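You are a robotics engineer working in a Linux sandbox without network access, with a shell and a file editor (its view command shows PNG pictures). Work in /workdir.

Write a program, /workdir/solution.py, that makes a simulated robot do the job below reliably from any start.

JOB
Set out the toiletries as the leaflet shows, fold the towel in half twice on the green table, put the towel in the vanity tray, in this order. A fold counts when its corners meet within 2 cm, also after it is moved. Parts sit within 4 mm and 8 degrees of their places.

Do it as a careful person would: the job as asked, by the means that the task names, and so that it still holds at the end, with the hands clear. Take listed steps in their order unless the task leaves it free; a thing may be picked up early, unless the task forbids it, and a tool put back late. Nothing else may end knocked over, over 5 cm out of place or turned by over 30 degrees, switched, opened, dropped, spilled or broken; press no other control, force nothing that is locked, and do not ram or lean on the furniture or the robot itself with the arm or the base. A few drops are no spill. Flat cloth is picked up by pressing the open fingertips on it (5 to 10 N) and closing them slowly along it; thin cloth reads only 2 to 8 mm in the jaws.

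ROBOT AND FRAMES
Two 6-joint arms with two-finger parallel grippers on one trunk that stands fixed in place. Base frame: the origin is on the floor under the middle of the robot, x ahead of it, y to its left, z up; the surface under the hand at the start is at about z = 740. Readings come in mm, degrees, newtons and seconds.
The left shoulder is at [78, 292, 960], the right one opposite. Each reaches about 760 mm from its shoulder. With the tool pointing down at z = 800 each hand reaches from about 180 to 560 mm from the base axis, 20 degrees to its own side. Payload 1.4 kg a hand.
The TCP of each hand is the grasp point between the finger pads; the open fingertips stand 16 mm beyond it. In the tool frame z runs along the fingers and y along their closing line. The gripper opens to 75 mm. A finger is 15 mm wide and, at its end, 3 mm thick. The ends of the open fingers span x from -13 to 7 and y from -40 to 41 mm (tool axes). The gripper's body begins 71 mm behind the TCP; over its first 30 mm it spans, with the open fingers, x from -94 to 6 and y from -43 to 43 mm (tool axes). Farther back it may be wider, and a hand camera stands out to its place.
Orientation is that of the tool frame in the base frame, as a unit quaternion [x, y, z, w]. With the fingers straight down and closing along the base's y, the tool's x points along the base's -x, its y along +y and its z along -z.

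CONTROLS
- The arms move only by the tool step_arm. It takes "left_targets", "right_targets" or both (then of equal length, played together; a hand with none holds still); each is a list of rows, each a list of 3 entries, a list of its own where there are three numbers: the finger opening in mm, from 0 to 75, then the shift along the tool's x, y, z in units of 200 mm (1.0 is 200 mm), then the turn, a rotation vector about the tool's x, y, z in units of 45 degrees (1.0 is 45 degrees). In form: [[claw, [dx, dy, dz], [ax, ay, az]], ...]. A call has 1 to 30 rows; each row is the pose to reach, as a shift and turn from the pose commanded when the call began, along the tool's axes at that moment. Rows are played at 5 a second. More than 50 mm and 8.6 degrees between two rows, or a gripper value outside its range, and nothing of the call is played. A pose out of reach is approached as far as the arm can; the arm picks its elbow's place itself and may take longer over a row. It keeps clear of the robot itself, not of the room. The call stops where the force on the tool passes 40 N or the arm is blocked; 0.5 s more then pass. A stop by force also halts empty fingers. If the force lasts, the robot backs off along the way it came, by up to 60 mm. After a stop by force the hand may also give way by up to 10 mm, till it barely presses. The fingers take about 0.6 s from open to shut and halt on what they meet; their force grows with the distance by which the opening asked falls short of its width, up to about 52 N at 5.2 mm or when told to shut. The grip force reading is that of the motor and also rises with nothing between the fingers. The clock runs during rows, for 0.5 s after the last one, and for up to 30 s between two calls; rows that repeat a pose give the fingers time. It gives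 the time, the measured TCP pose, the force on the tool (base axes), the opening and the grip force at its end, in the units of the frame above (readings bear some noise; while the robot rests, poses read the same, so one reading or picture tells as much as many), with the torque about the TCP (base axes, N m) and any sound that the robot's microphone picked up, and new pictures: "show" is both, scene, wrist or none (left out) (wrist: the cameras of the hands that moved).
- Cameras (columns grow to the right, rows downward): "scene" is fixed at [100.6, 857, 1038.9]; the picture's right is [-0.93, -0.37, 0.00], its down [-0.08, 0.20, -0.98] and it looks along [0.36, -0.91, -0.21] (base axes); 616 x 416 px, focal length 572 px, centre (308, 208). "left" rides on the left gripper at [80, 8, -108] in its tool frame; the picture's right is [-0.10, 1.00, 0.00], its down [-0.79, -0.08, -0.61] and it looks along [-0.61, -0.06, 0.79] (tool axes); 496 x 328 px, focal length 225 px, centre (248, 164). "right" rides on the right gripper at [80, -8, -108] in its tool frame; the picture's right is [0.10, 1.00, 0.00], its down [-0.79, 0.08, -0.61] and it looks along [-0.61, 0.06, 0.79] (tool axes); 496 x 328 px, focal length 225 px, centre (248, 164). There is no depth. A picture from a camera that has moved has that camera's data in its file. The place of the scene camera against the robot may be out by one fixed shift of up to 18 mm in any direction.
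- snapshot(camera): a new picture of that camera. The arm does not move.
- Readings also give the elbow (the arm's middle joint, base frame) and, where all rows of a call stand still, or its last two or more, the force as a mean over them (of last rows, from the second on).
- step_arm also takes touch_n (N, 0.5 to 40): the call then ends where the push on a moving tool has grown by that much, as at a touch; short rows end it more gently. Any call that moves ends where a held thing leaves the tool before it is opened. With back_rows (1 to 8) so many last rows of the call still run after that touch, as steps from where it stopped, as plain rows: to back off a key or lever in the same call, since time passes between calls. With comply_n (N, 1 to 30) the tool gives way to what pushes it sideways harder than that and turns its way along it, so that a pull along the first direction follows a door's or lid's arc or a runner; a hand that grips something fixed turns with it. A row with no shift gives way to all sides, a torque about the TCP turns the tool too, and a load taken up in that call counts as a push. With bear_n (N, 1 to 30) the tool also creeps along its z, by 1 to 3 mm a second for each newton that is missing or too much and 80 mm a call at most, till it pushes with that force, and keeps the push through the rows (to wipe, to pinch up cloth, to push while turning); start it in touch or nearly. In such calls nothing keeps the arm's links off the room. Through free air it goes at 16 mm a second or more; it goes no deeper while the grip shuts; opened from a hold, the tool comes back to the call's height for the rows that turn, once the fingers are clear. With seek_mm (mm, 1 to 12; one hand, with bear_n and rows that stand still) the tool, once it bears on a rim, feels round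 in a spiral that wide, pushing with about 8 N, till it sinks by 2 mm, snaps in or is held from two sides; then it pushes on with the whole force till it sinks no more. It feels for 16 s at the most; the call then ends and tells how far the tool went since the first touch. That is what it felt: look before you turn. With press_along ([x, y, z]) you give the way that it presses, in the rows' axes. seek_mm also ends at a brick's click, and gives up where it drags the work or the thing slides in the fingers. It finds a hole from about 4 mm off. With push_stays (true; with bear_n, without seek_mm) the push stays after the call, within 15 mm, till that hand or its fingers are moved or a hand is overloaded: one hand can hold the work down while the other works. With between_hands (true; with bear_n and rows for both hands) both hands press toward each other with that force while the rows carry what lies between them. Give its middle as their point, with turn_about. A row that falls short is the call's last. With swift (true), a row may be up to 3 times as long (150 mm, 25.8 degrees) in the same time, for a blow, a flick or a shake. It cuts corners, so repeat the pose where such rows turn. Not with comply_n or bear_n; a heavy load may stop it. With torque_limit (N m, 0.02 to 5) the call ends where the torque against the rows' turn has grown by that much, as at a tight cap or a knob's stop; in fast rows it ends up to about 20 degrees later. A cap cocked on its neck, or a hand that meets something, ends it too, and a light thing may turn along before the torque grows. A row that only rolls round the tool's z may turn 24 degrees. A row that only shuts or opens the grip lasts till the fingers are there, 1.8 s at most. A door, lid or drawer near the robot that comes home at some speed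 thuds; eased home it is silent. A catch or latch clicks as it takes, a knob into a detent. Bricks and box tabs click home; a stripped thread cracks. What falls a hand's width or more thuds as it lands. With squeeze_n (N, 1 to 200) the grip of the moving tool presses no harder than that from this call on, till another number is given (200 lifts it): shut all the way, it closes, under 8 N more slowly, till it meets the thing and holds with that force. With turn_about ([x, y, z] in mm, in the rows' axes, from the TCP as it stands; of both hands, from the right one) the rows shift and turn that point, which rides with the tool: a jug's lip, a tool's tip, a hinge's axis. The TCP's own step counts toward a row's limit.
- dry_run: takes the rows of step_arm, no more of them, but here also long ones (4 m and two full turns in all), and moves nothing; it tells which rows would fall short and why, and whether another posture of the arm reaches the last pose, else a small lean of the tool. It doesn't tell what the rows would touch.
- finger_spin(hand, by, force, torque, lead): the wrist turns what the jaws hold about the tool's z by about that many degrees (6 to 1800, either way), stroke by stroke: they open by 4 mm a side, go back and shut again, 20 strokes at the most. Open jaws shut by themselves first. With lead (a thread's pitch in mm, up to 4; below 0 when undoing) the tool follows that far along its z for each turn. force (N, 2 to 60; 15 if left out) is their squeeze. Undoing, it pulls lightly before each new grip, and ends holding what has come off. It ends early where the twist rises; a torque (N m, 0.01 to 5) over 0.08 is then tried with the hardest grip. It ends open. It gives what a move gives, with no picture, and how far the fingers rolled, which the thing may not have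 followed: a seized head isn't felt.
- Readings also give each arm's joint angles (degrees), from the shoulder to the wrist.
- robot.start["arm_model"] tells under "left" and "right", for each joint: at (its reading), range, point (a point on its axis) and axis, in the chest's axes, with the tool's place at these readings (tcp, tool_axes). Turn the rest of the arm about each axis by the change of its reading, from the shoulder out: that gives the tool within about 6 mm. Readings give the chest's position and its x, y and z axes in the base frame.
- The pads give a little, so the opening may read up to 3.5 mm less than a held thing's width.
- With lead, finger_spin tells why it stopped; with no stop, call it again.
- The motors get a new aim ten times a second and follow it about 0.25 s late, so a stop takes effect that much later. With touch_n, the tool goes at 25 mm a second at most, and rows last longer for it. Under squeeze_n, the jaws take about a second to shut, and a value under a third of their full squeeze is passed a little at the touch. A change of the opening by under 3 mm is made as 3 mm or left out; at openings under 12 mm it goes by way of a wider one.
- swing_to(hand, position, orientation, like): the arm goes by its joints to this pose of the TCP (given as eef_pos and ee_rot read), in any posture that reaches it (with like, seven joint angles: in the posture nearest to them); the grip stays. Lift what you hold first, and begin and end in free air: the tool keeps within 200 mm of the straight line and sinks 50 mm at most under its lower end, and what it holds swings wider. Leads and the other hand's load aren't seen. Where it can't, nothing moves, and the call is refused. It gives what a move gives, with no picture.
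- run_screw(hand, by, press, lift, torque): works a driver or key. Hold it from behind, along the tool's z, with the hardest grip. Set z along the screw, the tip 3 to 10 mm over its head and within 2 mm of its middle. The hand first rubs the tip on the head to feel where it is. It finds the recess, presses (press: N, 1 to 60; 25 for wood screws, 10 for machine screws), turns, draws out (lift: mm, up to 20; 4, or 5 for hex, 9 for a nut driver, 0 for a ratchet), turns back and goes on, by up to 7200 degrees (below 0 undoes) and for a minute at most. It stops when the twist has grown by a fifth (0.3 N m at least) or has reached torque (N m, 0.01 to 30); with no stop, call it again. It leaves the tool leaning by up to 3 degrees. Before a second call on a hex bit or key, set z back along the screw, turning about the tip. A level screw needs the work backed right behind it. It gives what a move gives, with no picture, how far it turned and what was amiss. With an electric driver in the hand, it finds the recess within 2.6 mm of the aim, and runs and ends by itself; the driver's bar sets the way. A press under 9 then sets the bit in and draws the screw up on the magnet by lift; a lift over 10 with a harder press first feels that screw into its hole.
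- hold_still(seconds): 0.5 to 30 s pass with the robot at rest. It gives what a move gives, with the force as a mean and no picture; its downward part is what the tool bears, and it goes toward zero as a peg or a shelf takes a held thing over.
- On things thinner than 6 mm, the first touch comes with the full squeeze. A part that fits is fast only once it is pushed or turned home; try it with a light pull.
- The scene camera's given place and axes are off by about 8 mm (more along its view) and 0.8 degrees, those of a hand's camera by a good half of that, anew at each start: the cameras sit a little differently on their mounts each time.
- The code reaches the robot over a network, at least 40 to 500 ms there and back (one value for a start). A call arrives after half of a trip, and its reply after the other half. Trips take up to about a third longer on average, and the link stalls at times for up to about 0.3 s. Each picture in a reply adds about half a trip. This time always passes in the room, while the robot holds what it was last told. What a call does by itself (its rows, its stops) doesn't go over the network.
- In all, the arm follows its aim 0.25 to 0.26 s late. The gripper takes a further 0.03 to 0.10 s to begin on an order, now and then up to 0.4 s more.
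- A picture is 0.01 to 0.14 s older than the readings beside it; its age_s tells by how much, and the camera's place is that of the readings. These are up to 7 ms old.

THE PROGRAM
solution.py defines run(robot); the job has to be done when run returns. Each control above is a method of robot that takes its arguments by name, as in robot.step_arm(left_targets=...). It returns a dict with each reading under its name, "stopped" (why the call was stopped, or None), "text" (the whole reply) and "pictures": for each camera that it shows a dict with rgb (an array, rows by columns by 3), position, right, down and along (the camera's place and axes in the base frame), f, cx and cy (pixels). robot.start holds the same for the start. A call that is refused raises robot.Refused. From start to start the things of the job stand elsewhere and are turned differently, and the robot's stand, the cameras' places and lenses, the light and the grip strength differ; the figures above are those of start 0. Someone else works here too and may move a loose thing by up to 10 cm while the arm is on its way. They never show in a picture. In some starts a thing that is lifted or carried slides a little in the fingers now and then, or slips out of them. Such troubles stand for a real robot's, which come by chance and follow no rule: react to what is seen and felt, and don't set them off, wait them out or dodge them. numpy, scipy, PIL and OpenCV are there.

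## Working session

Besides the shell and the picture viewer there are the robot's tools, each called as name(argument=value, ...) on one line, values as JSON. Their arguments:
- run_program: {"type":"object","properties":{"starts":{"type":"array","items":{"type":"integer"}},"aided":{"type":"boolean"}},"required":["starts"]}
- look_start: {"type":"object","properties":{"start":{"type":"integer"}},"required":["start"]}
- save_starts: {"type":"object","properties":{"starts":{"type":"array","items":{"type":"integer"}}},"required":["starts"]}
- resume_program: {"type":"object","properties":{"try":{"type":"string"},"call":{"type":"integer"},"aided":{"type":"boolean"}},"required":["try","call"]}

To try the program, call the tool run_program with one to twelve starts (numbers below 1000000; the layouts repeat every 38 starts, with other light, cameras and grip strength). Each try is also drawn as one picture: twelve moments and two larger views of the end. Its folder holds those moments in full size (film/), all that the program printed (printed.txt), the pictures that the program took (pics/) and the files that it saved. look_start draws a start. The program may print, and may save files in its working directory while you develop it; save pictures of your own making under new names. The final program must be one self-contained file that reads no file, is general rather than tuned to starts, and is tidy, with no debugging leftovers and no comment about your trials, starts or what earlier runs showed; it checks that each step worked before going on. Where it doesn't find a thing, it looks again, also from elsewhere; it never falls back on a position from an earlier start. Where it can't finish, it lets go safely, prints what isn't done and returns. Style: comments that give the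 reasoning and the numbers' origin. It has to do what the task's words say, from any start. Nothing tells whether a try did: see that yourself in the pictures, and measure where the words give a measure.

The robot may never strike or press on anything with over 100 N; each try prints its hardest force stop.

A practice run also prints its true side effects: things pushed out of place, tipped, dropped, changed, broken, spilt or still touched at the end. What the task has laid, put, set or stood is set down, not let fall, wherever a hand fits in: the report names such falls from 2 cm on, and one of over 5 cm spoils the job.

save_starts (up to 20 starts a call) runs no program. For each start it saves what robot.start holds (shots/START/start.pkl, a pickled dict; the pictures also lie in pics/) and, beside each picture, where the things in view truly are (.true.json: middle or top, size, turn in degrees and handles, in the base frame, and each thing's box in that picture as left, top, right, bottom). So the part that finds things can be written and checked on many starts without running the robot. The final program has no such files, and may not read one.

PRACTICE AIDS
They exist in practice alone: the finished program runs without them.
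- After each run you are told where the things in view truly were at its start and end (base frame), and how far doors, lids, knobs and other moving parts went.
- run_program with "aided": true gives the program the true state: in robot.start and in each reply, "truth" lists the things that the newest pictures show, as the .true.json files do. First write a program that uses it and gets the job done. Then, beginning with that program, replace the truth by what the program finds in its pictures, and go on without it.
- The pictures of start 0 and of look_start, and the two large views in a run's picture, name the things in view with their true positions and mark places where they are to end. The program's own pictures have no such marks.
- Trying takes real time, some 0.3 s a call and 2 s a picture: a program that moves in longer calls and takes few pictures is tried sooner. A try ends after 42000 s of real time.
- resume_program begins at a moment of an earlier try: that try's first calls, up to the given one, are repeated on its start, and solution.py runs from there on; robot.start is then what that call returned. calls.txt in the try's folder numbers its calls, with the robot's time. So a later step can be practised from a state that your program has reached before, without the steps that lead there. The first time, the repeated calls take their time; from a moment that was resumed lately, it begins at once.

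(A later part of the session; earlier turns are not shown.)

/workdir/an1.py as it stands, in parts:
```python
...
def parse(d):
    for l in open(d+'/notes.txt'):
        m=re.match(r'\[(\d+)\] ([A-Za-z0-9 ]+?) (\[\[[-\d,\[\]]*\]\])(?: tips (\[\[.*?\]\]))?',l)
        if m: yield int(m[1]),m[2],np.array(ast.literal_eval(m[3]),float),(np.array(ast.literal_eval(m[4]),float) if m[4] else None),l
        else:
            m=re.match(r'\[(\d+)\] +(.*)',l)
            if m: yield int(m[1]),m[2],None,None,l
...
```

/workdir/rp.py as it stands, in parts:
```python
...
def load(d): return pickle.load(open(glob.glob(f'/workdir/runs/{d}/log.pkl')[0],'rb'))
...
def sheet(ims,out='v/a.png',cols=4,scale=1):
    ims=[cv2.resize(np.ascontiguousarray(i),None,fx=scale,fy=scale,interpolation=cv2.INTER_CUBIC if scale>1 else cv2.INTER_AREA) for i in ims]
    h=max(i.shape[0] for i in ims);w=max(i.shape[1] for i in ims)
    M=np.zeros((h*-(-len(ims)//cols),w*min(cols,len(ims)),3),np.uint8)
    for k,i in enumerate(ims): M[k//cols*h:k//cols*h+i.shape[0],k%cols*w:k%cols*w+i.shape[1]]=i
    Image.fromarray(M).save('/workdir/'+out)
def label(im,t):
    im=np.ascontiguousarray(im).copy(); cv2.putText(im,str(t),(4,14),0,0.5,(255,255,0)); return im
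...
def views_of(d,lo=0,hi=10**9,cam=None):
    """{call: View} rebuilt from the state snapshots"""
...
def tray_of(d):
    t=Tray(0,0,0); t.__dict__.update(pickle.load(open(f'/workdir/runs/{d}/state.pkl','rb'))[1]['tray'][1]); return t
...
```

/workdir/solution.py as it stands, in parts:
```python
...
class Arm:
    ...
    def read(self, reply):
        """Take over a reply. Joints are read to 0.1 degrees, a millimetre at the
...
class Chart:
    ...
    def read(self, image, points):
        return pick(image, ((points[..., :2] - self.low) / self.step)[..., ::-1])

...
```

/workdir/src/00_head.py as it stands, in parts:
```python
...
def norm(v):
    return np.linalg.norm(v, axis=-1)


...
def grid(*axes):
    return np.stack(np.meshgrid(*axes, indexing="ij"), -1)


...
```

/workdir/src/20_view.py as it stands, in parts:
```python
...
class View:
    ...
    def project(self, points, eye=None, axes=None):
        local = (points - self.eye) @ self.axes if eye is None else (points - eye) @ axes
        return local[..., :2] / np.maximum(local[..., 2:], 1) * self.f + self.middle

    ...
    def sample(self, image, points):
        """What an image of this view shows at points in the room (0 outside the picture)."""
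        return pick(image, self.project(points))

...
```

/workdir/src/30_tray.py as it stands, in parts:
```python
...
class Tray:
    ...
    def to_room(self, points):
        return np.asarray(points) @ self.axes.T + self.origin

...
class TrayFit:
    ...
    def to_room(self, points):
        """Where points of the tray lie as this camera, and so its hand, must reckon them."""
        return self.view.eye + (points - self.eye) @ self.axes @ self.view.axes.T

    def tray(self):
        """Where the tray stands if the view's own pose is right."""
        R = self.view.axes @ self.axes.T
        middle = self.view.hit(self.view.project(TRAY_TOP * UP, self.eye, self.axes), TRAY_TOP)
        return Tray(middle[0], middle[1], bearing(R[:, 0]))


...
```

```bash
cd /workdir && sed -n 976,1250p solution.py
```

```text
    balls = balls[(balls[:, 3] > 10) | (balls[:, 2] > 0)]
    return np.r_[np.c_[p + balls[:, :3] @ R.T, balls[:, 3] + 15], np.c_[np.linspace(joints[2], joints[3], 5), [65] * 5]]


# ---------------------------------------------------------------- seeing the toiletries

# Colours as (View.red, View.blue). A pixel belongs to the nearest.
PALETTE = [("table", 0.0, 0.0), ("towel", 0.28, 0.0), ("grey", 0.17, 0.14), ("wood", 0.47, -0.28),
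           ("lotion", 0.46, 0.12), ("lotion", 0.6, -0.05), ("mouthwash", -0.25, 0.3), ("bath gel", 0.65, -0.42),
           ("dental kit", -0.17, -0.12), ("soap", 0.3, -0.18)]
SURE = 0.3  # the least score of a true match


def colour_mask(view, name):
    distances = [np.hypot(view.red - red, view.blue - blue) for _, red, blue in PALETTE]
    mask = view.free & np.array([entry[0] == name for entry in PALETTE])[np.argmin(distances, 0)]
    if name == "bath gel":  # this cap is redder than wood of like brightness, and in a shadow less blue
        brightness = np.log(0.01 + view.light / np.median(np.r_[80, view.light[view.table()]]))
        mask &= (view.red + 0.1 * brightness > 0.635) | (view.blue < -0.6)
    return mask


class Item:
    """One of the toiletries. Its own frame has the origin in the middle of its foot, with z up."""

    round, yaws, falls = True, [0], []  # the turns in which it is sought, standing and fallen over
    leeway = 9.0  # seen upright this near to its seat, it can only be in the well
    mirage = 0.8  # in the fingers it looks this much farther from the camera than it is

    def __init__(self, name, seat):
        self.name, self.seat = name, seat
        self.height, self.radius = 2 * self.half[2], self.half[0] if self.round else norm(self.half[:2])
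        self.foot, self.axes, self.hunch = None, np.eye(3), None

    def edges(self, eye):
        """Points on the edges that show from `eye` (own frame), and the edges' directions there."""
        out = heading(np.arange(0, 360, 12.0))
        points, ways = [], []
        for z, radius in self.rings:
            shows = (out @ eye > radius) | (self.height - 2 < z < eye[2]) | (eye[2] < z < 2)
            points.append(at(radius * out[shows], z))
            ways.append(np.cross(UP, out[shows]))
        for low, high, radius in self.walls:
            spread = np.degrees(np.arccos(min(1, radius / norm(eye[:2]))))
            for side in heading(bearing(eye) + np.array([-spread, spread])):
                heights = np.arange(low + 2, high, 3 / max(norm(unit(eye)[:2]), 0.05))
                points.append(radius * side + np.outer(heights, UP))
                ways.append(np.outer(1 + 0 * heights, UP))
        return np.concatenate(points), np.concatenate(ways)

    def width(self, grasp):
        return 2 * (self.half[0] if self.round else np.abs(grasp[:, 1]) @ self.half)

    def balls(self, foot, axes):
        heights = np.linspace(10, self.height - 10, int(self.height // 15))
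        return np.c_[foot + np.outer(heights, axes[:, 2]), [self.radius + 1.5] * len(heights)]

    def fit(self, views, foot, axes, doubt, rounds=9, by_colour=0.7):
        """Lay the item's edges on those in the views, from a guess that may be off by `doubt`: three shifts and
        three turns, or rows of such that go together. Each round draws poses about the best of the round before.
        Returns a score, the foot and the axes."""
        masks = [colour_mask(view, self.name) for view in views]
        middle, random = self.height / 2 * UP, np.random.default_rng(0)
        doubt = np.diag(doubt) if np.ndim(doubt) == 1 else np.array(doubt)
        mean, spread = np.zeros(len(doubt)), np.eye(len(doubt))
        for _ in range(rounds):
            draws = np.r_[[mean], random.multivariate_normal(mean, spread, 160)]
            R = turn(draws @ doubt[:, 3:]) @ axes
            p = foot + axes @ middle + draws @ doubt[:, :3] - R @ middle
            edge, edge_count, colour, colour_count = 0, 10, 0, 1
            for view, mask in zip(views, masks):
                points, ways = self.edges((view.eye - p[0]) @ R[0])
                pixels = view.project(p[:, None] + points @ R.transpose(0, 2, 1))
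                across = unit(view.project(p[0] + (points + ways) @ R[0].T) - pixels[0])[:, ::-1] * [1, -1]
                across *= np.clip(0.7 * pixels.std(0).mean(), 1, 4)
                shows = np.minimum(pick(view.free, pixels[0] + 2 * across), pick(view.free, pixels[0] - 2 * across)) > 0.9
                one, other = (cv2.remap(view.rgb, (pixels + side * across).astype(np.float32), None, cv2.INTER_LINEAR,
                                        borderMode=cv2.BORDER_REPLICATE) for side in (-1, 1))
                contrast = norm(one - other) / (norm(one + other) / 2 + 25)
                edge, edge_count = edge + (contrast / (contrast + 0.2)) @ shows, edge_count + shows.sum()
                spots = view.project(p[:, None] + self.coloured @ R.transpose(0, 2, 1))
                colour, colour_count = colour + pick(mask, spots).sum(1), colour_count + pick(view.free, spots[0]).sum()
            score = edge / edge_count * (1 - by_colour * (1 - colour / colour_count))
            best = draws[np.argsort(score * (1 - 0.003 * (draws ** 2).sum(1)))[-16:]]
            mean, spread = best.mean(0), 0.15 * spread + (best - mean).T @ (best - mean) / len(best)
        return score[0], p[0], R[0]

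    def showing(self, views, foot, axes):
        """The views that would show the item in this pose, nearest first."""
        views = [view for view in views if view.sample(view.free, foot + self.coloured @ axes.T).min() > 0.9]
        return sorted(views, key=lambda view: norm(view.eye - foot))

    def candidates(self, room, views, points):
        """The few places on the table from which these points (offsets) best cover the item's colour."""
        cells = at(room.chart.cells, TABLE_Z)
        level = cells + points[:, 2].max() * UP
        votes = sum(view.sample(colour_mask(view, self.name), level) for view in views)
        votes = ndimage.gaussian_filter(votes / (1 + sum(view.sample(view.free, level) for view in views)), 0.7)
        votes = np.mean([room.chart.read(votes, cells + point) for point in points], 0) * (room.table > 0)
        peaks = (votes == ndimage.maximum_filter(votes, 7)) & (votes > max(0.15, 0.6 * votes.max()))
        return cells[peaks][np.argsort(-votes[peaks])[:5]]

    def find(self, room, views, sure=1.35 * SURE):
        """Search the views for the item, standing or else lying. True if it shows."""
        standing = [turn(yaw * UP) for yaw in self.yaws]
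        lying = [turn(yaw * UP) @ turn(fall) for yaw in range(0, 360, 30) for fall in self.falls]
        self.hunch = None
        for attitudes in (standing, lying):
            found = []
            for axes in attitudes:
                lift = np.abs(axes[2, :2]) @ self.half[:2] * UP
                for place in self.candidates(room, views, self.coloured @ axes.T + lift):
                    foot = at(place, room.tray.ground(place)) + lift
                    near = self.showing(views, foot, axes)[:3]
                    self.hunch = place if self.hunch is None else self.hunch
                    if len(near) > 1:
                        found.append((*self.fit(near, foot, axes, [4, 4, 4, 3, 3, 15], 6), near))
            found = [result for result in found if result[1][2] > TABLE_Z - 10]
            if found:
                _, foot, axes, near = max(found, key=lambda result: result[0])
                score, foot, axes = self.fit(near, foot, axes, [2, 2, 3, 3, 3, 5])
                if score > sure and self.rest(room.tray, near, foot, axes):
                    return True
                self.hunch = at(foot, TABLE_Z) if score > 0.8 * SURE else self.hunch
        return False

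    def rest(self, tray, views, foot, axes):
        """Take over a pose, refined in the knowledge that a thing which nearly rests flat on the ground does so."""
        middle, up = foot + self.half[2] * axes[:, 2], np.abs(axes[2]).argmax()
        ground = tray.ground(middle)
        if abs(axes[2, up]) > 0.97 and abs(middle[2] - self.half[up] - ground) < (12 if ground <= TRAY_FLOOR else 7):
            axes = align(axes[:, up] * np.sign(axes[2, up]), UP) @ axes
            foot = at(middle, ground + self.half[up]) - self.half[2] * axes[:, 2]
        score, foot, axes = self.fit(views, foot, axes, [5, 5, 0.3, 0, 0, 4], 11, by_colour=0.45)
        if score > SURE:
            self.foot, self.axes = foot, axes
        return score > SURE


class Bottle(Item):
    half, hold = np.array([15.0, 15.0, 39.0]), 50.0
    falls = [[0, 90, 0]]
    rings = [(0, 15), (20, 15), (51, 15), (56.5, 15), (62.5, 11.3), (77.5, 11.4)]  # foot, label, shoulder, cap
    walls = [(0, 56, 15), (62, 78, 11.3)]
    coloured = grid([-6, 6], [-6, 6], [65, 74]).reshape(-1, 3)


class Soap(Item):
    half, hold = np.array([23.0, 23.0, 10.0]), 15.0
    leeway = 3.5  # its well is shallow, so it may rest on the rim close by
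    mirage = -1.5  # its rounded edges make it look a pixel wider
    rings = [(1, 23), (19, 23), (20.3, 12.3)]  # foot, top, label
    walls = [(0, 20, 23)]
    coloured = at(17.5 * heading(np.arange(0, 360, 36)), 20)


class Carton(Item):
    half, hold = np.array([11.0, 17.0, 45.0]), 58.0
    round, yaws, falls = False, [0, 45, 90, 135], [[0, 90, 0], [90, 0, 0]]
    coloured = grid([-6, 6], [-12, 12], [50, 85]).reshape(-1, 3)

    def edges(self, eye):
        points, ways = [], []
        for way, one, other in (np.roll(np.eye(3), i, 0) for i in range(3)):
            for faces in ([one, other], [one, -other], [-one, other], [-one, -other]):
                middle = self.half * (UP + sum(faces))
                if (faces @ (eye - middle)).max() > 0:
                    count = int(self.half @ way / 1.5 * norm(np.cross(way, unit(eye - middle)))) + 1
                    points.append(middle + np.outer(np.linspace(-0.9, 0.9, count), way * self.half))
                    ways.append([way] * count)
        return np.concatenate(points), np.concatenate(ways)


# ---------------------------------------------------------------- setting out the toiletries

PAD = np.array([0.0, 0.0, 10.0])  # the point between the pads that is put on an item's axis (tool axes)
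PITCHES, SPINS = np.arange(-120, 121, 5.0), np.arange(0, 360, 15.0)
GRASPS = np.array([tool(SPINS, pitch) for pitch in PITCHES])
SEARCH_SPOTS = [[-190, 10], [-190, 260], [-150, -220], [-20, 280], [50, -60], [-120, 480]]  # all round the tray, in its frame
SQUEEZE = 22.0  # keeps an item from swivelling between the pads, and does not dent the carton


class Toiletries:
    """Puts the five items into their wells, in the leaflet's order."""

    def __init__(self, room, views, towel):
        self.room, self.body = room, room.body
        leaflet = [(Bottle, "lotion"), (Bottle, "mouthwash"), (Bottle, "bath gel"), (Carton, "dental kit"), (Soap, "soap")]
        self.attempt, self.failed = None, []  # arm, place and the hand's axes there
        self.items = [kind(name, seat) for (kind, name), seat in zip(leaflet, SEATS)]
        missing = [item for item in self.items if not item.find(room, views)]
        self.chart_items()
        for item in missing:
            try:
                self.search(item, lenient=False)
            except Failure:
                towel.draw_back()
                for other in sorted(self.items, key=lambda other: other is not item):  # it may have pushed others too
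                    self.search(other)

    def chart_items(self):
        found = [item for item in self.items if item.foot is not None]
        self.room.things = {item.name: item.balls(item.foot, item.axes) for item in found}
        self.room.tray.filled = [item.seat for item in found if self.off_seat(item) < 20]

    def off_seat(self, item):
        """How far the item's foot or top is from where it belongs."""
        miss = item.foot - self.room.tray.to_room(item.seat)
        return max(norm(miss), norm(miss + item.height * (item.axes[:, 2] - UP)))

    def search(self, item, views=(), lenient=True):
        """Look where the item was last or seemed to be, and then all over the table, until it shows."""
        room, views, done = self.room, list(views), []
        spots = list(room.tray.to_room(at(SEARCH_SPOTS, TABLE_Z)))
        if item.foot is not None:
            spots = [at(item.foot, TABLE_Z)] + sorted(spots, key=lambda spot: norm(spot - item.foot))
        while spots:
            fresh = item.hunch is not None and all(norm(item.hunch - spot) > 50 for spot in done)
            done.append(item.hunch if fresh else spots.pop(0))
            views += room.look(done[-1])
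            if item.find(room, views):
                break
        else:
            if not (lenient and item.find(room, views, SURE)):
                raise Failure("the %s was not found" % item.name)
        self.chart_items()

    def take_stock(self, doubted):
        """Look afresh at the tray and find these items. Returns all that are not in their wells."""
        room = self.room
        views = room.look_at_tray()
        for item in [item for item in doubted if not self.in_well(item, views)]:
            score, foot, axes = item.fit(views, room.tray.to_room(item.seat + 3 * UP), room.tray.axes, [5, 5, 4, 10, 10, 6], 14)
            if score > 1.35 * SURE:  # it leans on the rim
                item.foot, item.axes = foot, axes
            else:
                self.search(item, views)
        self.chart_items()
        return [item for item in self.items if self.off_seat(item) > 0.1]

    def in_well(self, item, views, sure=SURE):
        """Whether the item shows upright in its well."""
        tray = self.room.tray
        seat = tray.to_room(item.seat)
        score, foot, axes = item.fit(views, seat, tray.axes, [2, 2, 0.3, 0, 0, 4])
        if score > sure and norm(foot - seat) > item.leeway:  # the picture's own well may be the better mark
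            foot = foot + at(seat, TRAY_TOP) - self.mouth(item, views)
        if score < sure or norm(foot - seat) > item.leeway:
            return False
        item.foot, item.axes = seat, tray.axes
        return True

    def grasp(self, item, foot, axes, grasps):
        """Hand poses for grasps given in the item's frame."""
        R = axes @ grasps
        p = foot + item.hold * axes[:, 2] - R @ PAD
        lowest = (p[..., 2:] + R[..., 2, :] @ np.array([[7, 0, TIP], [-13, 0, TIP]]).T).min(-1)
        # The fingertips stay off the ground, and off the part of the item that goes into the well.
        floor = self.room.tray.ground(foot + item.hold * axes[:, 2]) + 1 + (TRAY_TOP - item.seat[2] + 2) * max(axes[2, 2], 0)
        return p + np.maximum(floor - lowest, 0)[..., None] * UP, R

    def costs(self, arm, item, foot, axes):
        """What each grasp costs on the item in this pose; infinite where it is not possible."""
        p, R = self.grasp(item, foot, axes, GRASPS)
        aside = np.abs(wrap(bearing(R[..., 1]) - 90 - bearing(p - arm.base)))
        slant = np.degrees(np.arccos(np.clip(-R[..., 2, 2], -1, 1)))
        uneven = np.abs(R[..., 2, 1])  # how far from level the fingers close
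        worth = (uneven < 0.15 + 0.3 * axes[2, 2]) & (aside < 110) & (slant < 62) & (norm(p - arm.base) < 760)
        costs = np.full(worth.shape, np.inf)
        if worth.any():
            clear = self.room.clearance(arm, p[worth], R[worth], 2 * item.half[1] + 18, [item.name, "arms"])
            sight = np.linspace(p[worth] + R[worth] @ arm.eye, foot + 15 * UP, 12)
            hidden = np.clip(8 - self.room.distance(sight, [item.name]).min(0), 0, 20)
            costs[worth] = np.where(clear > 3, 3 * np.maximum(14 - clear, 0) + 3 * hidden, np.inf)
        for lift in (0, 45):
```

```bash
cd /workdir && sed -n 1251,1505p solution.py; tail -24 solution.py
```

```text
            possible = np.isfinite(costs)
            if possible.any():  # an arm that is nearly straight cannot be placed finely
                q, reached = arm.solve(p[possible] + lift * UP, R[possible], margin=4.0)
                cramped = 0.3 * np.maximum(50 - arm.elbow_room(q), 0)
                costs[possible] += np.where(reached, 0.02 * np.maximum(68 - q[:, 2], 0) ** 2 + cramped, np.inf)
        for other, place, tried in self.failed:  # next time, have the hand turned otherwise, by up to 60 degrees
            costs += 30 * np.maximum((R * tried).sum((-1, -2)) - 2, 0) * (other is arm and norm(place - foot) < 15)
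        return costs + 0.3 * slant + 0.002 * aside ** 2 + 40 * uneven

    def stages(self, item):
        """Poses in which to set the item down for a new grip: first upright, then as it lies but turned."""
        room, chart = self.room, self.room.chart
        bay = room.tray.to_room(at(grid([-80, -15, 50], [-15, 75]).reshape(-1, 2), TRAY_FLOOR))
        near = at([arm.base + reach * heading(yaw) for arm in self.body.arms for reach in (300, 380, 460)
                   for yaw in range(-45, 46, 15)], TABLE_Z)
        free = np.minimum(room.bare, chart.depth(room.green > 0.6 * room.seen))  # and not on the towel
        free = np.minimum(chart.read(free, near), room.distance(near + 15 * UP, [item.name]))
        near = sorted(near[free > 45], key=lambda place: norm(place - item.foot))[:9:2]
        yield [(place, room.tray.axes) for place in [*bay, *near]]
        if item.axes[2, 2] < 0.3:
            lift = np.abs(item.axes[2]) @ item.half * UP
            yield [(place + lift - item.half[2] * axes[:, 2], axes)
                   for place in [bay[0], *near] for axes in turn(np.outer(SPINS[::3], UP)) @ item.axes]

    def plan(self, item, away_from=None):
        """The next move: item, arm, grasp, and the pose in which to set it down. That is its well if one grasp
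        suits both ends, or else the stage from which the way on is cheapest. None if there is no way."""
        tray = self.room.tray

        def tables(foot, axes):
            return np.array([self.costs(arm, item, foot, axes) for arm in self.body.arms])

        def stop(foot, axes, costs, onward):
            """What it costs from here on, over [arm, pitch, spin] and the item's turn on arrival in steps of the spins."""
            return np.stack([np.roll(costs, -step, 2) for step in range(len(SPINS))], -1) + onward, foot, axes

        def stage(foot, axes, ways_on):
            costs = tables(foot, axes)
            onward = [(np.roll(costs, -step, 2) + ways_on).min() for step in range(len(SPINS))]
            return stop(foot, axes, costs, onward + only_every(90) + 30)

        def only_every(degrees):
            return np.where(item.round | (SPINS % degrees == 0), 0, np.inf)

        seat, here = tray.to_room(item.seat), tables(item.foot, item.axes)
        # The camera cannot aim at a well that it sees edge on.
        sight = np.degrees(np.arcsin(unit(GRASPS @ (self.body.left.eye - PAD) + item.hold * UP)[..., 2]))
        at_well = tables(seat, tray.axes) + 6 * np.maximum(28 - sight, 0)
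        stops = [stop(seat, tray.axes, at_well + only_every(90), only_every(180))]
        for poses in self.stages(item):
            ways_on = np.min([costs.min(-1) for costs, _, _ in stops], 0)
            if away_from or (here + ways_on).min() > 75:
                stops += [stage(*pose, ways_on) for pose in poses]
        stops = [(here[..., None] + costs + (np.inf if away_from and norm(goal - away_from.foot) < 130 else 0)
                  + (500 if away_from and goal is seat else 0), goal, axes) for costs, goal, axes in stops]
        costs, goal, axes = min(stops, key=lambda stop: stop[0].min())
        if costs.min() >= 500:
            return None
        arm, pitch, spin, step = np.unravel_index(costs.argmin(), costs.shape)
        return item, self.body.arms[arm], GRASPS[pitch, spin], goal, axes @ turn(SPINS[step] * UP)

    def hover(self, arm, item, grasp):
        """Bring the open hand over the item, drawn back or tilted as far as needed to see all of it, and look."""
        p, R = self.grasp(item, item.foot, item.axes, grasp)
        back, tilt = grid([0, 30, 60, 90], [0, 10, 20, 30, 40]).reshape(-1, 2).T
        p, R = at(p, TABLE_Z + 125) + np.outer(back, unit(at(R[:, 0], 0.0))), R @ turn(np.outer(tilt, [0, 1, 0]))
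        eye, axes = arm.camera(p, R)
        ends = np.array([((item.foot + end * item.axes[:, 2] - eye)[:, None] @ axes)[:, 0] for end in (0, item.height)])
        cut_off = ((ends[..., 1] - item.radius) / ends[..., 2]).min(0) < -0.68  # the picture's upper edge
        self.room.make_way(arm)
        best = self.room.best_pose(arm, p, R, back + 4 * tilt + 500 * cut_off, item.width(grasp) + 18, margin=4.0) or 0
        self.room.travel(arm, p[best], R[best])
        self.body.grip(arm, item.width(grasp) + 18)
        return self.body.look(arm)

    def pick_up(self, arm, item, grasp, views):
        """Grip the item. Returns its pose in the tool's frame."""
        body, tray, axes, width = self.body, self.room.tray, item.axes, item.width(grasp)
        if not item.rest(tray, views, item.foot, item.axes):
            raise Failure("the %s is no longer where it was" % item.name)
        p, R = self.grasp(item, item.foot, axes if item.round else item.axes, grasp)
        body.move(arm, (p + 55 * UP, R), (p + 4 * UP, R), speed=90)
        body.nudge(arm, PAD, p + R @ PAD)
        # With a second view from between the fingers, its place against the hand needs no known height.
        views.append(body.look(arm))
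        if np.median(views[1].light[views[1].free]) < 12:  # the camera is right over the robot's own base
            views.pop()
        score, foot, axes = item.fit(views, item.foot, item.axes, [4, 4, 3 * len(views) - 3, 0, 0, 4], 12, by_colour=0)
        if item.fit(views[-1:], foot, axes, [1, 1, 1, 0, 0, 1], 4, by_colour=0)[0] < SURE:
            raise Failure("the %s is not between the fingers" % item.name)
        body.grip(arm, 0, squeeze_n=SQUEEZE)
        body.grip(arm, 0, rows=2)
        if not -5 < arm.opening - width < 3:
            raise Failure("the %s was not gripped" % item.name)
        p, R = arm.pose()
        foot, axes = (foot - p) @ R, R.T @ axes
        held = (foot + item.hold * axes[:, 2]) * [1, 0, 1]  # the pads centre the item and bring its axis into their plane
        axes = align(axes[:, 2], unit(axes[:, 2] * [1, 0, 1])) @ axes
        return held - item.hold * axes[:, 2], axes

    @staticmethod
    def hand_for(held, foot, R, axis=UP):
        """The hand's pose, near the axes R, that brings the held item's foot there and its axis this way."""
        R = align(R @ held[1][:, 2], axis) @ R
        return foot - R @ held[0], R

    @staticmethod
    def in_hand(view, item, held):
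        """How the item sits in the fingers now. It may have slid down, or swivelled about the pads."""
        p, R = view.arm.pose(view.q)
        foot, axes, pad = p + R @ held[0], R @ held[1], p + R @ PAD
        results = [item.fit([view], foot, axes, [0.8, 0.8, 0.6, 0.5, 0.5, 0.5], by_colour=0)]
        guesses = [(0, 0), (6, 0), (12, 0), (19, 0), (0, -7), (0, 7)]
        if results[0][0] < 1.2 * SURE:
            guesses += [(0, side * swivel) for side in (-1, 1) for swivel in range(14, 50, 7)]
        for slide, swivel in guesses:
            swung = turn(swivel * R[:, 1])
            results.append(item.fit([view], pad + swung @ (foot - pad) - slide * UP, swung @ axes,
                                    [1.2, 1.2, 2, 0.5, 0.5, 0.5], by_colour=0))
        # One picture can mislead, so a change has to fit it clearly better.
        favour = [1.12] + [0.9 if swivel else 1.0 for _, swivel in guesses]
        best = np.argmax([result[0] for result in results] * np.array(favour))
        _, foot, axes = results[best]
        return (foot - p) @ R, R.T @ axes

    def mouth(self, item, views):
        """Where the item's well opens, as this hand must reckon it. A view tells the direction five times
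        better than the distance."""
        tray, weights, total = self.room.tray, 0, 0
        for view in views:
            fit = max((TrayFit(view, tray, near, 0.3) for near in (True, False)), key=lambda fit: fit.count)
            point = fit.to_room(at(item.seat, TRAY_TOP))
            if fit.fair:
                weight = np.eye(3) - 0.96 * np.outer(*[unit(point - view.eye)] * 2)
                weights, total = weights + weight, total + weight @ point
        if not np.any(weights):
            raise Failure("the tray is no longer where it was")
        return np.linalg.solve(weights, total)

    def insert(self, arm, item, held, R):
        """Stand the held item in its well. There is 1.4 mm of play, about what the camera and the arm are good for,
        so each touch on the rim rules out one place and the likeliest that is left comes next."""
        body, depth = self.body, TRAY_TOP - item.seat[2]
        views = [body.look(arm)]
        held = self.in_hand(views[0], item, held)
        body.move(arm, self.hand_for(held, self.mouth(item, views) + 14 * UP, R), speed=50)
        views.append(body.look(arm))
        mouth = self.mouth(item, views)
        offsets = grid(np.arange(-8, 8.1, 0.5), np.arange(-4, 4.1, 0.5)).reshape(-1, 2)
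        places = mouth + offsets @ [np.cross(R[:, 1], UP), at(R[:, 1], 0.0)]
        odds = (1 + norm((offsets - [item.mirage, 0]) / [2.5, 1.3]) ** 2) ** -2
        rim = mouth[2]
        for _ in range(9):
            held = self.in_hand(views[-1], item, held)
            if not item.round:
                R = turn(wrap(self.room.tray.yaw - bearing(R @ held[1][:, 0]), 180) * UP) @ R
            aim = places[odds.argmax()]
            p, R = self.hand_for(held, aim, R)
            body.move(arm, (p + 14 * UP, R), (p + 9 * UP, R), speed=30)
            for height in (5.5, 3.5, 3, 2.5, 2):
                miss = body.nudge(arm, held[0], aim + height * UP) - aim
                if miss[2] < 5 and norm(miss[:2]) < 0.7:
                    break
            foot = body.lower(arm, held[0], aim - depth * UP)
            rim = max(rim, foot[2])
            if foot[2] < min(rim, mouth[2] + 3) - 0.6 * depth:
                return
            for tried in (aim, foot):  # it slides on as it is pressed
                odds *= 1 - 0.6 * np.exp(-(norm((places - tried)[:, :2]) / 1.5) ** 4)
            body.move(arm, (p + 14 * UP, R), speed=40)
            views.append(body.look(arm))
        raise Failure("the %s does not go into its well" % item.name)

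    def set_down(self, arm, p, R):
        self.body.move(arm, (p + 10 * UP, R), speed=60)
        self.body.lower(arm, PAD, p + R @ PAD - 3 * UP)

    def carry(self, arm, item, held, p, R):
        """Take the held item to a pose, as low as the way allows: it may slip out."""
        heights = max(p[2], self.hand_for(held, (TRAY_TOP + 22) * UP, R)[0][2]) + np.array([0, 30, 60, 85])
        self.room.travel(arm, p, R, heights, ignore=[item.name], load=item.balls(*held))
        if arm.opening < 15:
            raise Slipped("the %s has slipped out" % item.name)

    def release(self, arm):
        p, R = arm.pose()
        self.body.move(arm, (p, R))  # takes off the pressure, which would push the freed hand down
        self.body.grip(arm, min(arm.opening + 18, OPEN), rows=2)
        self.body.move(arm, (at(p, max(p[2], TABLE_Z + 130)), R), speed=100)

    def next_move(self, item):
        """A move of the item or, if it has fallen against others, of one of those."""
        others = [other for other in self.items if self.off_seat(other) > 25 and 0 < norm(other.foot - item.foot) < 130]
        move = self.plan(item)
        for other in sorted(others, key=lambda other: norm(other.foot - item.foot - item.hold * item.axes[:, 2])):
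            move = move or self.plan(other, away_from=item)
        if not move:
            raise Failure("the %s cannot be brought to its well" % item.name)
        return move

    def bring(self, item, arm, grasp, goal, axes):
        """Make a move. True if the item then stands in its well."""
        to_well = norm(goal - self.room.tray.to_room(item.seat)) < 1
        views = [self.hover(arm, item, grasp)]
        if self.off_seat(item) < 25 and self.in_well(item, views):  # the look from afar has erred
            return True
        try:
            self.attempt = arm, item.foot, item.axes @ grasp
            held = self.pick_up(arm, item, grasp, views)
            taken = arm.pose()
            try:
                p, R = self.hand_for(held, at(goal, TRAY_TOP + 28), axes @ grasp, axes[:, 2])
                self.attempt = arm, goal, R
                self.carry(arm, item, held, p, R)
                if to_well:
                    self.insert(arm, item, held, R)
                else:
                    self.set_down(arm, *self.hand_for(self.in_hand(self.body.look(arm), item, held), goal, R, axes[:, 2]))
            except Failure:
                if arm.opening > 15:  # still in the hand: back to where it stood
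                    self.carry(arm, item, held, taken[0] + 25 * UP, taken[1])
                    self.set_down(arm, *taken)
                else:
                    item.foot = at(arm.pose()[0], TABLE_Z)
                raise
        finally:
            self.release(arm)
        item.foot, item.axes = goal, axes
        views = [self.body.look(arm)]  # the hand's shadow dulls the item now
        if not (self.in_well(item, views, 0.6 * SURE) if to_well else item.rest(self.room.tray, views, goal, axes)):
            raise Failure("the %s is not where it was put" % item.name)
        self.chart_items()
        return to_well

    def set_out(self, astray=None):
        """Bring the items to their wells, until a look at the tray shows them all there."""
        astray, troubles = list(self.items if astray is None else astray), 0
        for _ in range(30):
            if not astray:
                return
            try:
                self.attempt = None
                if self.bring(*self.next_move(astray[0])):
                    astray = astray[1:] or self.take_stock(self.items)
            except Failure as trouble:
                if self.attempt and not isinstance(trouble, Slipped):
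                    self.failed.append(self.attempt)
                troubles += 1
                if troubles > 10:
                    raise
                astray = self.take_stock([item for item in self.items if item not in astray[1:]])
        raise Failure("the %s does not stay in its well" % astray[0].name)


# ---------------------------------------------------------------- the towel


# ---------------------------------------------------------------- the job

def run(robot):
    body, to_do = Body(robot), ["set out the toiletries", "fold the towel twice and put it in the tray"]
    try:
        tray, views = calibrate(body)
        room = Room(body, tray, views)
        towel = Towel(room)
        toiletries = Toiletries(room, views, towel)
        toiletries.set_out()
        del to_do[0]
        towel.put_away()
        to_do = ["make sure that the toiletries are still in their wells"]
        toiletries.set_out(toiletries.take_stock(toiletries.items))
        to_do = ["draw the hands back"]
        room.park(*body.arms)
    except (Failure, robot.Refused) as failure:
        print("Stopped, since %s. Not done: %s." % (failure, "; ".join(to_do)))
        with suppress(Failure, robot.Refused):  # each step puts down what it holds when it fails
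            for arm in body.arms:
                body.grip(arm, min(arm.opening + 20, OPEN))
            body.lift_hands()
```

```bash
cd /workdir && ls shots | wc -l; python3 - <<'E'
import json,glob,numpy as np,cv2
from PIL import Image
ims=[]
for s in range(38):
    best=None
    for f in glob.glob(f'shots/{s}/pics/*.true.json')+glob.glob(f'shots/{s}/*.true.json'):
        T=json.load(open(f)); T=T if isinstance(T,list) else T.get('things',T)
        for t in T:
            if t['name']=='leaflet' and 'scene' in f:
                b=t['box']; best=(f,b)
    if best:
        im=np.array(Image.open(best[0].replace('.true.json','.png')).convert('RGB')); l,t,r,b=[int(max(x,0)) for x in best[1]]
        ims.append((s,(r-l)*(b-t),cv2.resize(im[t:b,l:r],(300,270),interpolation=cv2.INTER_CUBIC)))
print(len(ims))
ims=sorted(ims,key=lambda x:-x[1])[:12]; print([i[0] for i in ims])
Image.fromarray(np.vstack([np.hstack([i[2] for i in ims[k:k+4]]) for k in (0,4,8)])).save('v/a.png')
E
awk 'length>120' solution.py | wc -l; awk 'length>120 {print length}' solution.py | sort -n | tail -3
```

```text
40
4
[33, 9, 34, 2]
27
130
130
135Traceback (most recent call last):
  File "<stdin>", line 16, in <module>
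    return _nx.concatenate(arrs, 1, dtype=dtype, casting=casting)
           ~~~~~~~~~~~~~~~^^^^^^^^^^^^^^^^^^^^^^^^^^^^^^^^^^^^^^^
ValueError: need at least one array to concatenate
```

View /workdir/v/a.png

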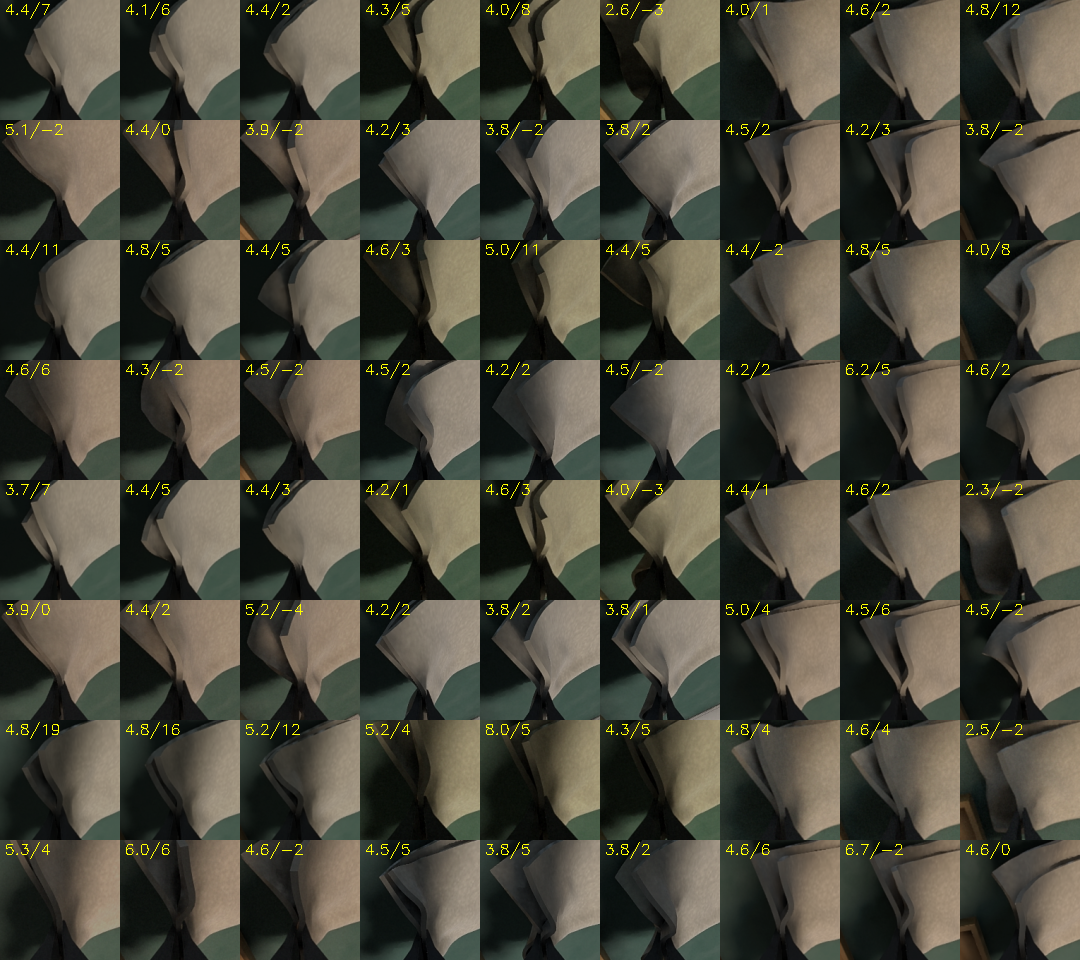

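```bash
cd /workdir && python3 - <<'E'
from rp import *
ims=[]
for d in sorted(glob.glob('runs/064_start*')):
    d=d[5:]; tray=tray_of(d); V=views_of(d,0,130)
    # the leaflet's lower rows, on its leaning plane
    u,h=np.moveaxis(grid(np.arange(150,-10,-1.),np.arange(260,-160,-1.))[...,::-1],-1,0)
    P=tray.to_room(np.stack([235+0.4*h,u,740+h],-1))
    best=max(V.values(),key=lambda v:v.sample(v.free,P[::8,::8]).mean()/norm(v.eye-P.mean((0,1)))**.5)
    im=cv2.remap(best.raw,best.project(P).astype(np.float32),None,cv2.INTER_CUBIC); ims.append(label(im,d[9:]))
sheet(ims,cols=3)
E
```

```text
(no output)
```

View /workdir/v/a.png

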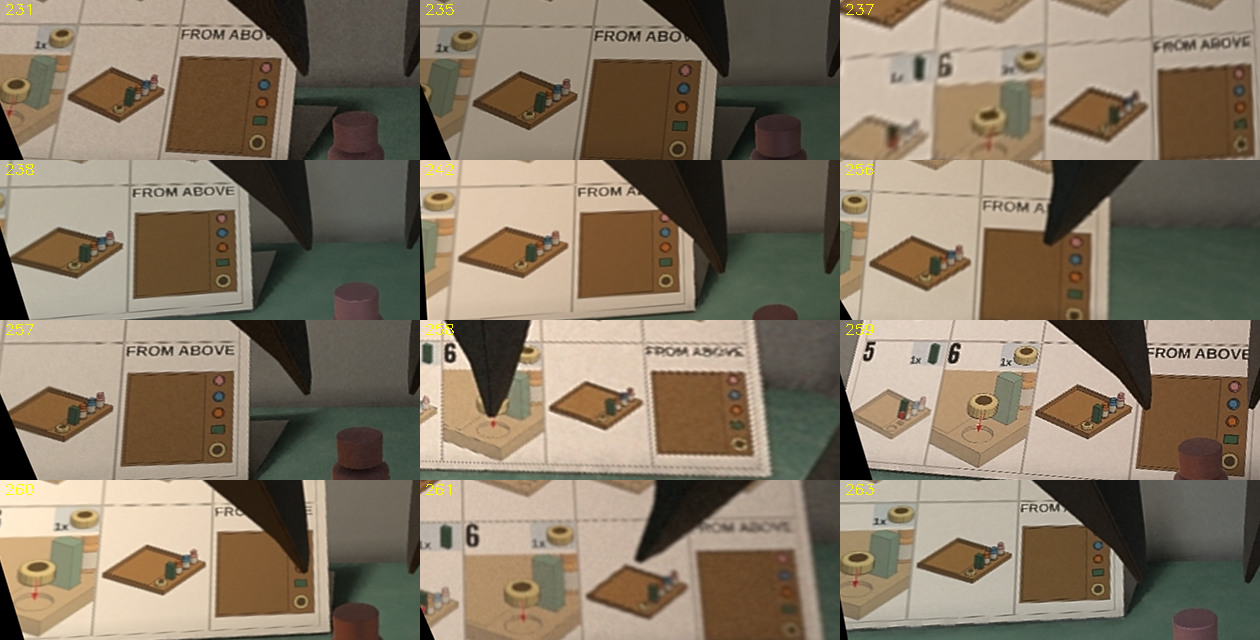

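```bash
cd /workdir && cat ed.py; for f in src/[0-9]*.py; do awk -v f=$f 'length>120 && !/#dbg$/ {print f":"NR": "$0}' $f; done; python3 - <<'E'
import ast,re,collections
s=open('solution.py').read(); t=ast.parse(s)
words=collections.Counter(re.findall(r'[A-Za-z_]\w*',s))
for n in ast.walk(t):
    if isinstance(n,(ast.FunctionDef,ast.ClassDef)) and words[n.name]<2: print('unused def',n.name)
    if isinstance(n,ast.FunctionDef):
        st={x.id for x in ast.walk(n) if isinstance(x,ast.Name) and isinstance(x.ctx,ast.Store)}|{a.arg for a in n.args.args}
        ld={x.id for x in ast.walk(n) if isinstance(x,ast.Name) and isinstance(x.ctx,ast.Load)}
        if st-ld-{'_'}: print(n.name,st-ld-{'_'})
ld={x.id for x in ast.walk(t) if isinstance(x,ast.Name) and isinstance(x.ctx,ast.Load)}
for n in t.body:
    if isinstance(n,ast.Assign):
        for x in ast.walk(n.targets[0]):
            if isinstance(x,ast.Name) and x.id not in ld: print('unused const',x.id)
A=[x for x in ast.walk(t) if isinstance(x,ast.Attribute)]
print({x.attr for x in A if isinstance(x.ctx,ast.Store)}-{x.attr for x in A if isinstance(x.ctx,ast.Load)})
meth={n.name for n in ast.walk(t) if isinstance(n,ast.FunctionDef)}-ld-{x.attr for x in A}; print(meth)
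import builtins
defined={x.id for x in ast.walk(t) if isinstance(x,ast.Name) and isinstance(x.ctx,ast.Store)}|{x.arg for x in ast.walk(t) if isinstance(x,ast.arg)}|{n.name for n in ast.walk(t) if isinstance(n,(ast.FunctionDef,ast.ClassDef,ast.ExceptHandler))}
print(ld-defined-set(dir(builtins)))
E
```

```text
def sub(f,*pairs):
    f='/workdir/'+f; s=open(f).read()
    for a,b in zip(pairs[::2],pairs[1::2]):
        assert s.count(a)==1,(s.count(a),a)
        s=s.replace(a,b)
    open(f,'w').write(s)
def between(f,a,b,new):
    f='/workdir/'+f; s=open(f).read(); assert s.count(a)==1,(s.count(a),a); i=s.index(a); j=s.index(b,i) if b else len(s)
    open(f,'w').write(s[:i]+new+s[j:])
src/10_arm.py:194:                 rows[arm] = [[float(np.clip(g, 0, OPEN)), s.tolist(), t.tolist()] for g, s, t in zip(gaps, shifts, turns)]
src/40_room.py:82:         return any(view.sample(view.table(), inside).sum() + view.sample(view.wood(), outside).sum() > 14 for view in views)
src/40_room.py:105:         stand = -self.chart.read(self.stand, centres - 0.4 * (centres[..., 2:] - TABLE_Z) * self.tray.axes[:, 0])  # it leans back
src/40_room.py:163:         worth = (shown * unit(eye[:, None] - spots)[..., 2] / np.maximum(norm(eye[:, None] - spots), 300) ** 0.5) @ needs
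src/40_room.py:164:         best = self.best_pose(arm, p, R, -worth * (p[:, 2] > TABLE_Z + 100) * (norm(eye - view.eye) > 100), arm.gap, margin=15.0)
src/50_items.py:72:                 shows = np.minimum(pick(view.free, pixels[0] + 2 * across), pick(view.free, pixels[0] - 2 * across)) > 0.9
src/55_setout.py:6: SEARCH_SPOTS = [[-190, 10], [-190, 260], [-150, -220], [-20, 280], [50, -60], [-120, 480]]  # all round the tray, in its frame
src/55_setout.py:15:         leaflet = [(Bottle, "lotion"), (Bottle, "mouthwash"), (Bottle, "bath gel"), (Carton, "dental kit"), (Soap, "soap")]
src/55_setout.py:60:             score, foot, axes = item.fit(views, room.tray.to_room(item.seat + 3 * UP), room.tray.axes, [5, 5, 4, 10, 10, 6], 14)
src/55_setout.py:88:         floor = self.room.tray.ground(foot + item.hold * axes[:, 2]) + 1 + (TRAY_TOP - item.seat[2] + 2) * max(axes[2, 2], 0)
src/55_setout.py:138:             """What it costs from here on, over [arm, pitch, spin] and the item's turn on arrival in steps of the spins."""
src/55_setout.py:204:         held = (foot + item.hold * axes[:, 2]) * [1, 0, 1]  # the pads centre the item and bring its axis into their plane
src/55_setout.py:330:                     self.set_down(arm, *self.hand_for(self.in_hand(self.body.look(arm), item, held), goal, R, axes[:, 2]))
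src/60_towel.py:86:         return self.votes[np.abs((self.chart.cells - point[:2]) @ heading(way + 90)[:2]) < 30].sum() * self.chart.step ** 2 / 60
src/60_towel.py:90:     """Of sets of points that should show cloth (sign 1) or what it lies on (-1), the index of the one that does so best."""
src/60_towel.py:128:     steps = ndimage.gaussian_filter(light, (0, 0.5, 1), (0, 0, 1)) - ndimage.gaussian_filter(light, (0, 0.5, 5), (0, 0, 1))
src/60_towel.py:173:             best = self.room.best_pose(arm, p, R, 2 * np.abs(off) + 0.6 * np.abs(lean) + twist, gap, ["arms"], 5.0, elbow)
src/60_towel.py:203:         self.body.move_all({arm: [(p + (felt[arm] + z) * UP, R) for z in (14, 2)] for arm, (p, R) in opened.items()}, speed=60)
src/60_towel.py:229:         """Open toward the side on which the edge is to fall, or by a share of that where there is little room, and rise."""
src/60_towel.py:305:             if Hold(self.room, SHEET, self.span(SIZE[0], 15), site).reaches(over(*site, (-10, 11), (0, HANG + 45), (170, 115))):
src/60_towel.py:465:         """The stations for laying the towel down flat while drawing it toward the robot, or None if there is no room."""
src/60_towel.py:544:         """Pinch a long side near its corners, which lie so far inside these ends of the outline. Returns the line gripped."""
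src/60_towel.py:562:                 ends, insets = map(np.array, zip(*(self.inspect(end, line(*ends)[1] + side, 2) for end, side in zip(ends, (-45, 45)))))
src/60_towel.py:589:         ends = self.aim([self.body.look(arm) for arm in hold.places], site + np.outer([0.5, -0.5], SIZE[0] * heading(ahead + 90)))
src/60_towel.py:590:         # The second fold makes the inner layer some 21 mm too long (pi times the layers' spacing). Share that between its ends.
src/60_towel.py:635:         left, right = np.array([left, right]) + STRIP[1] / 3 * heading(inward - 90)  # the creased side is stiff and follows
src/60_towel.py:680:             self.slide(at(np.linspace(self.middle, stage, 3), TABLE_Z + 4 * PRESSED), wrap(last - self.axis) / 0.92, 70.0)
adjust {'miss'}
unused def run
move_all {'reached'}
hull {'self'}
in_well {'axes'}
pick_up {'score'}
{'views', 'force'}
{'__init__', 'run'}
{'cv2', 'suppress', 'np', 'namedtuple', 'ndimage', 'Rotation'}
```

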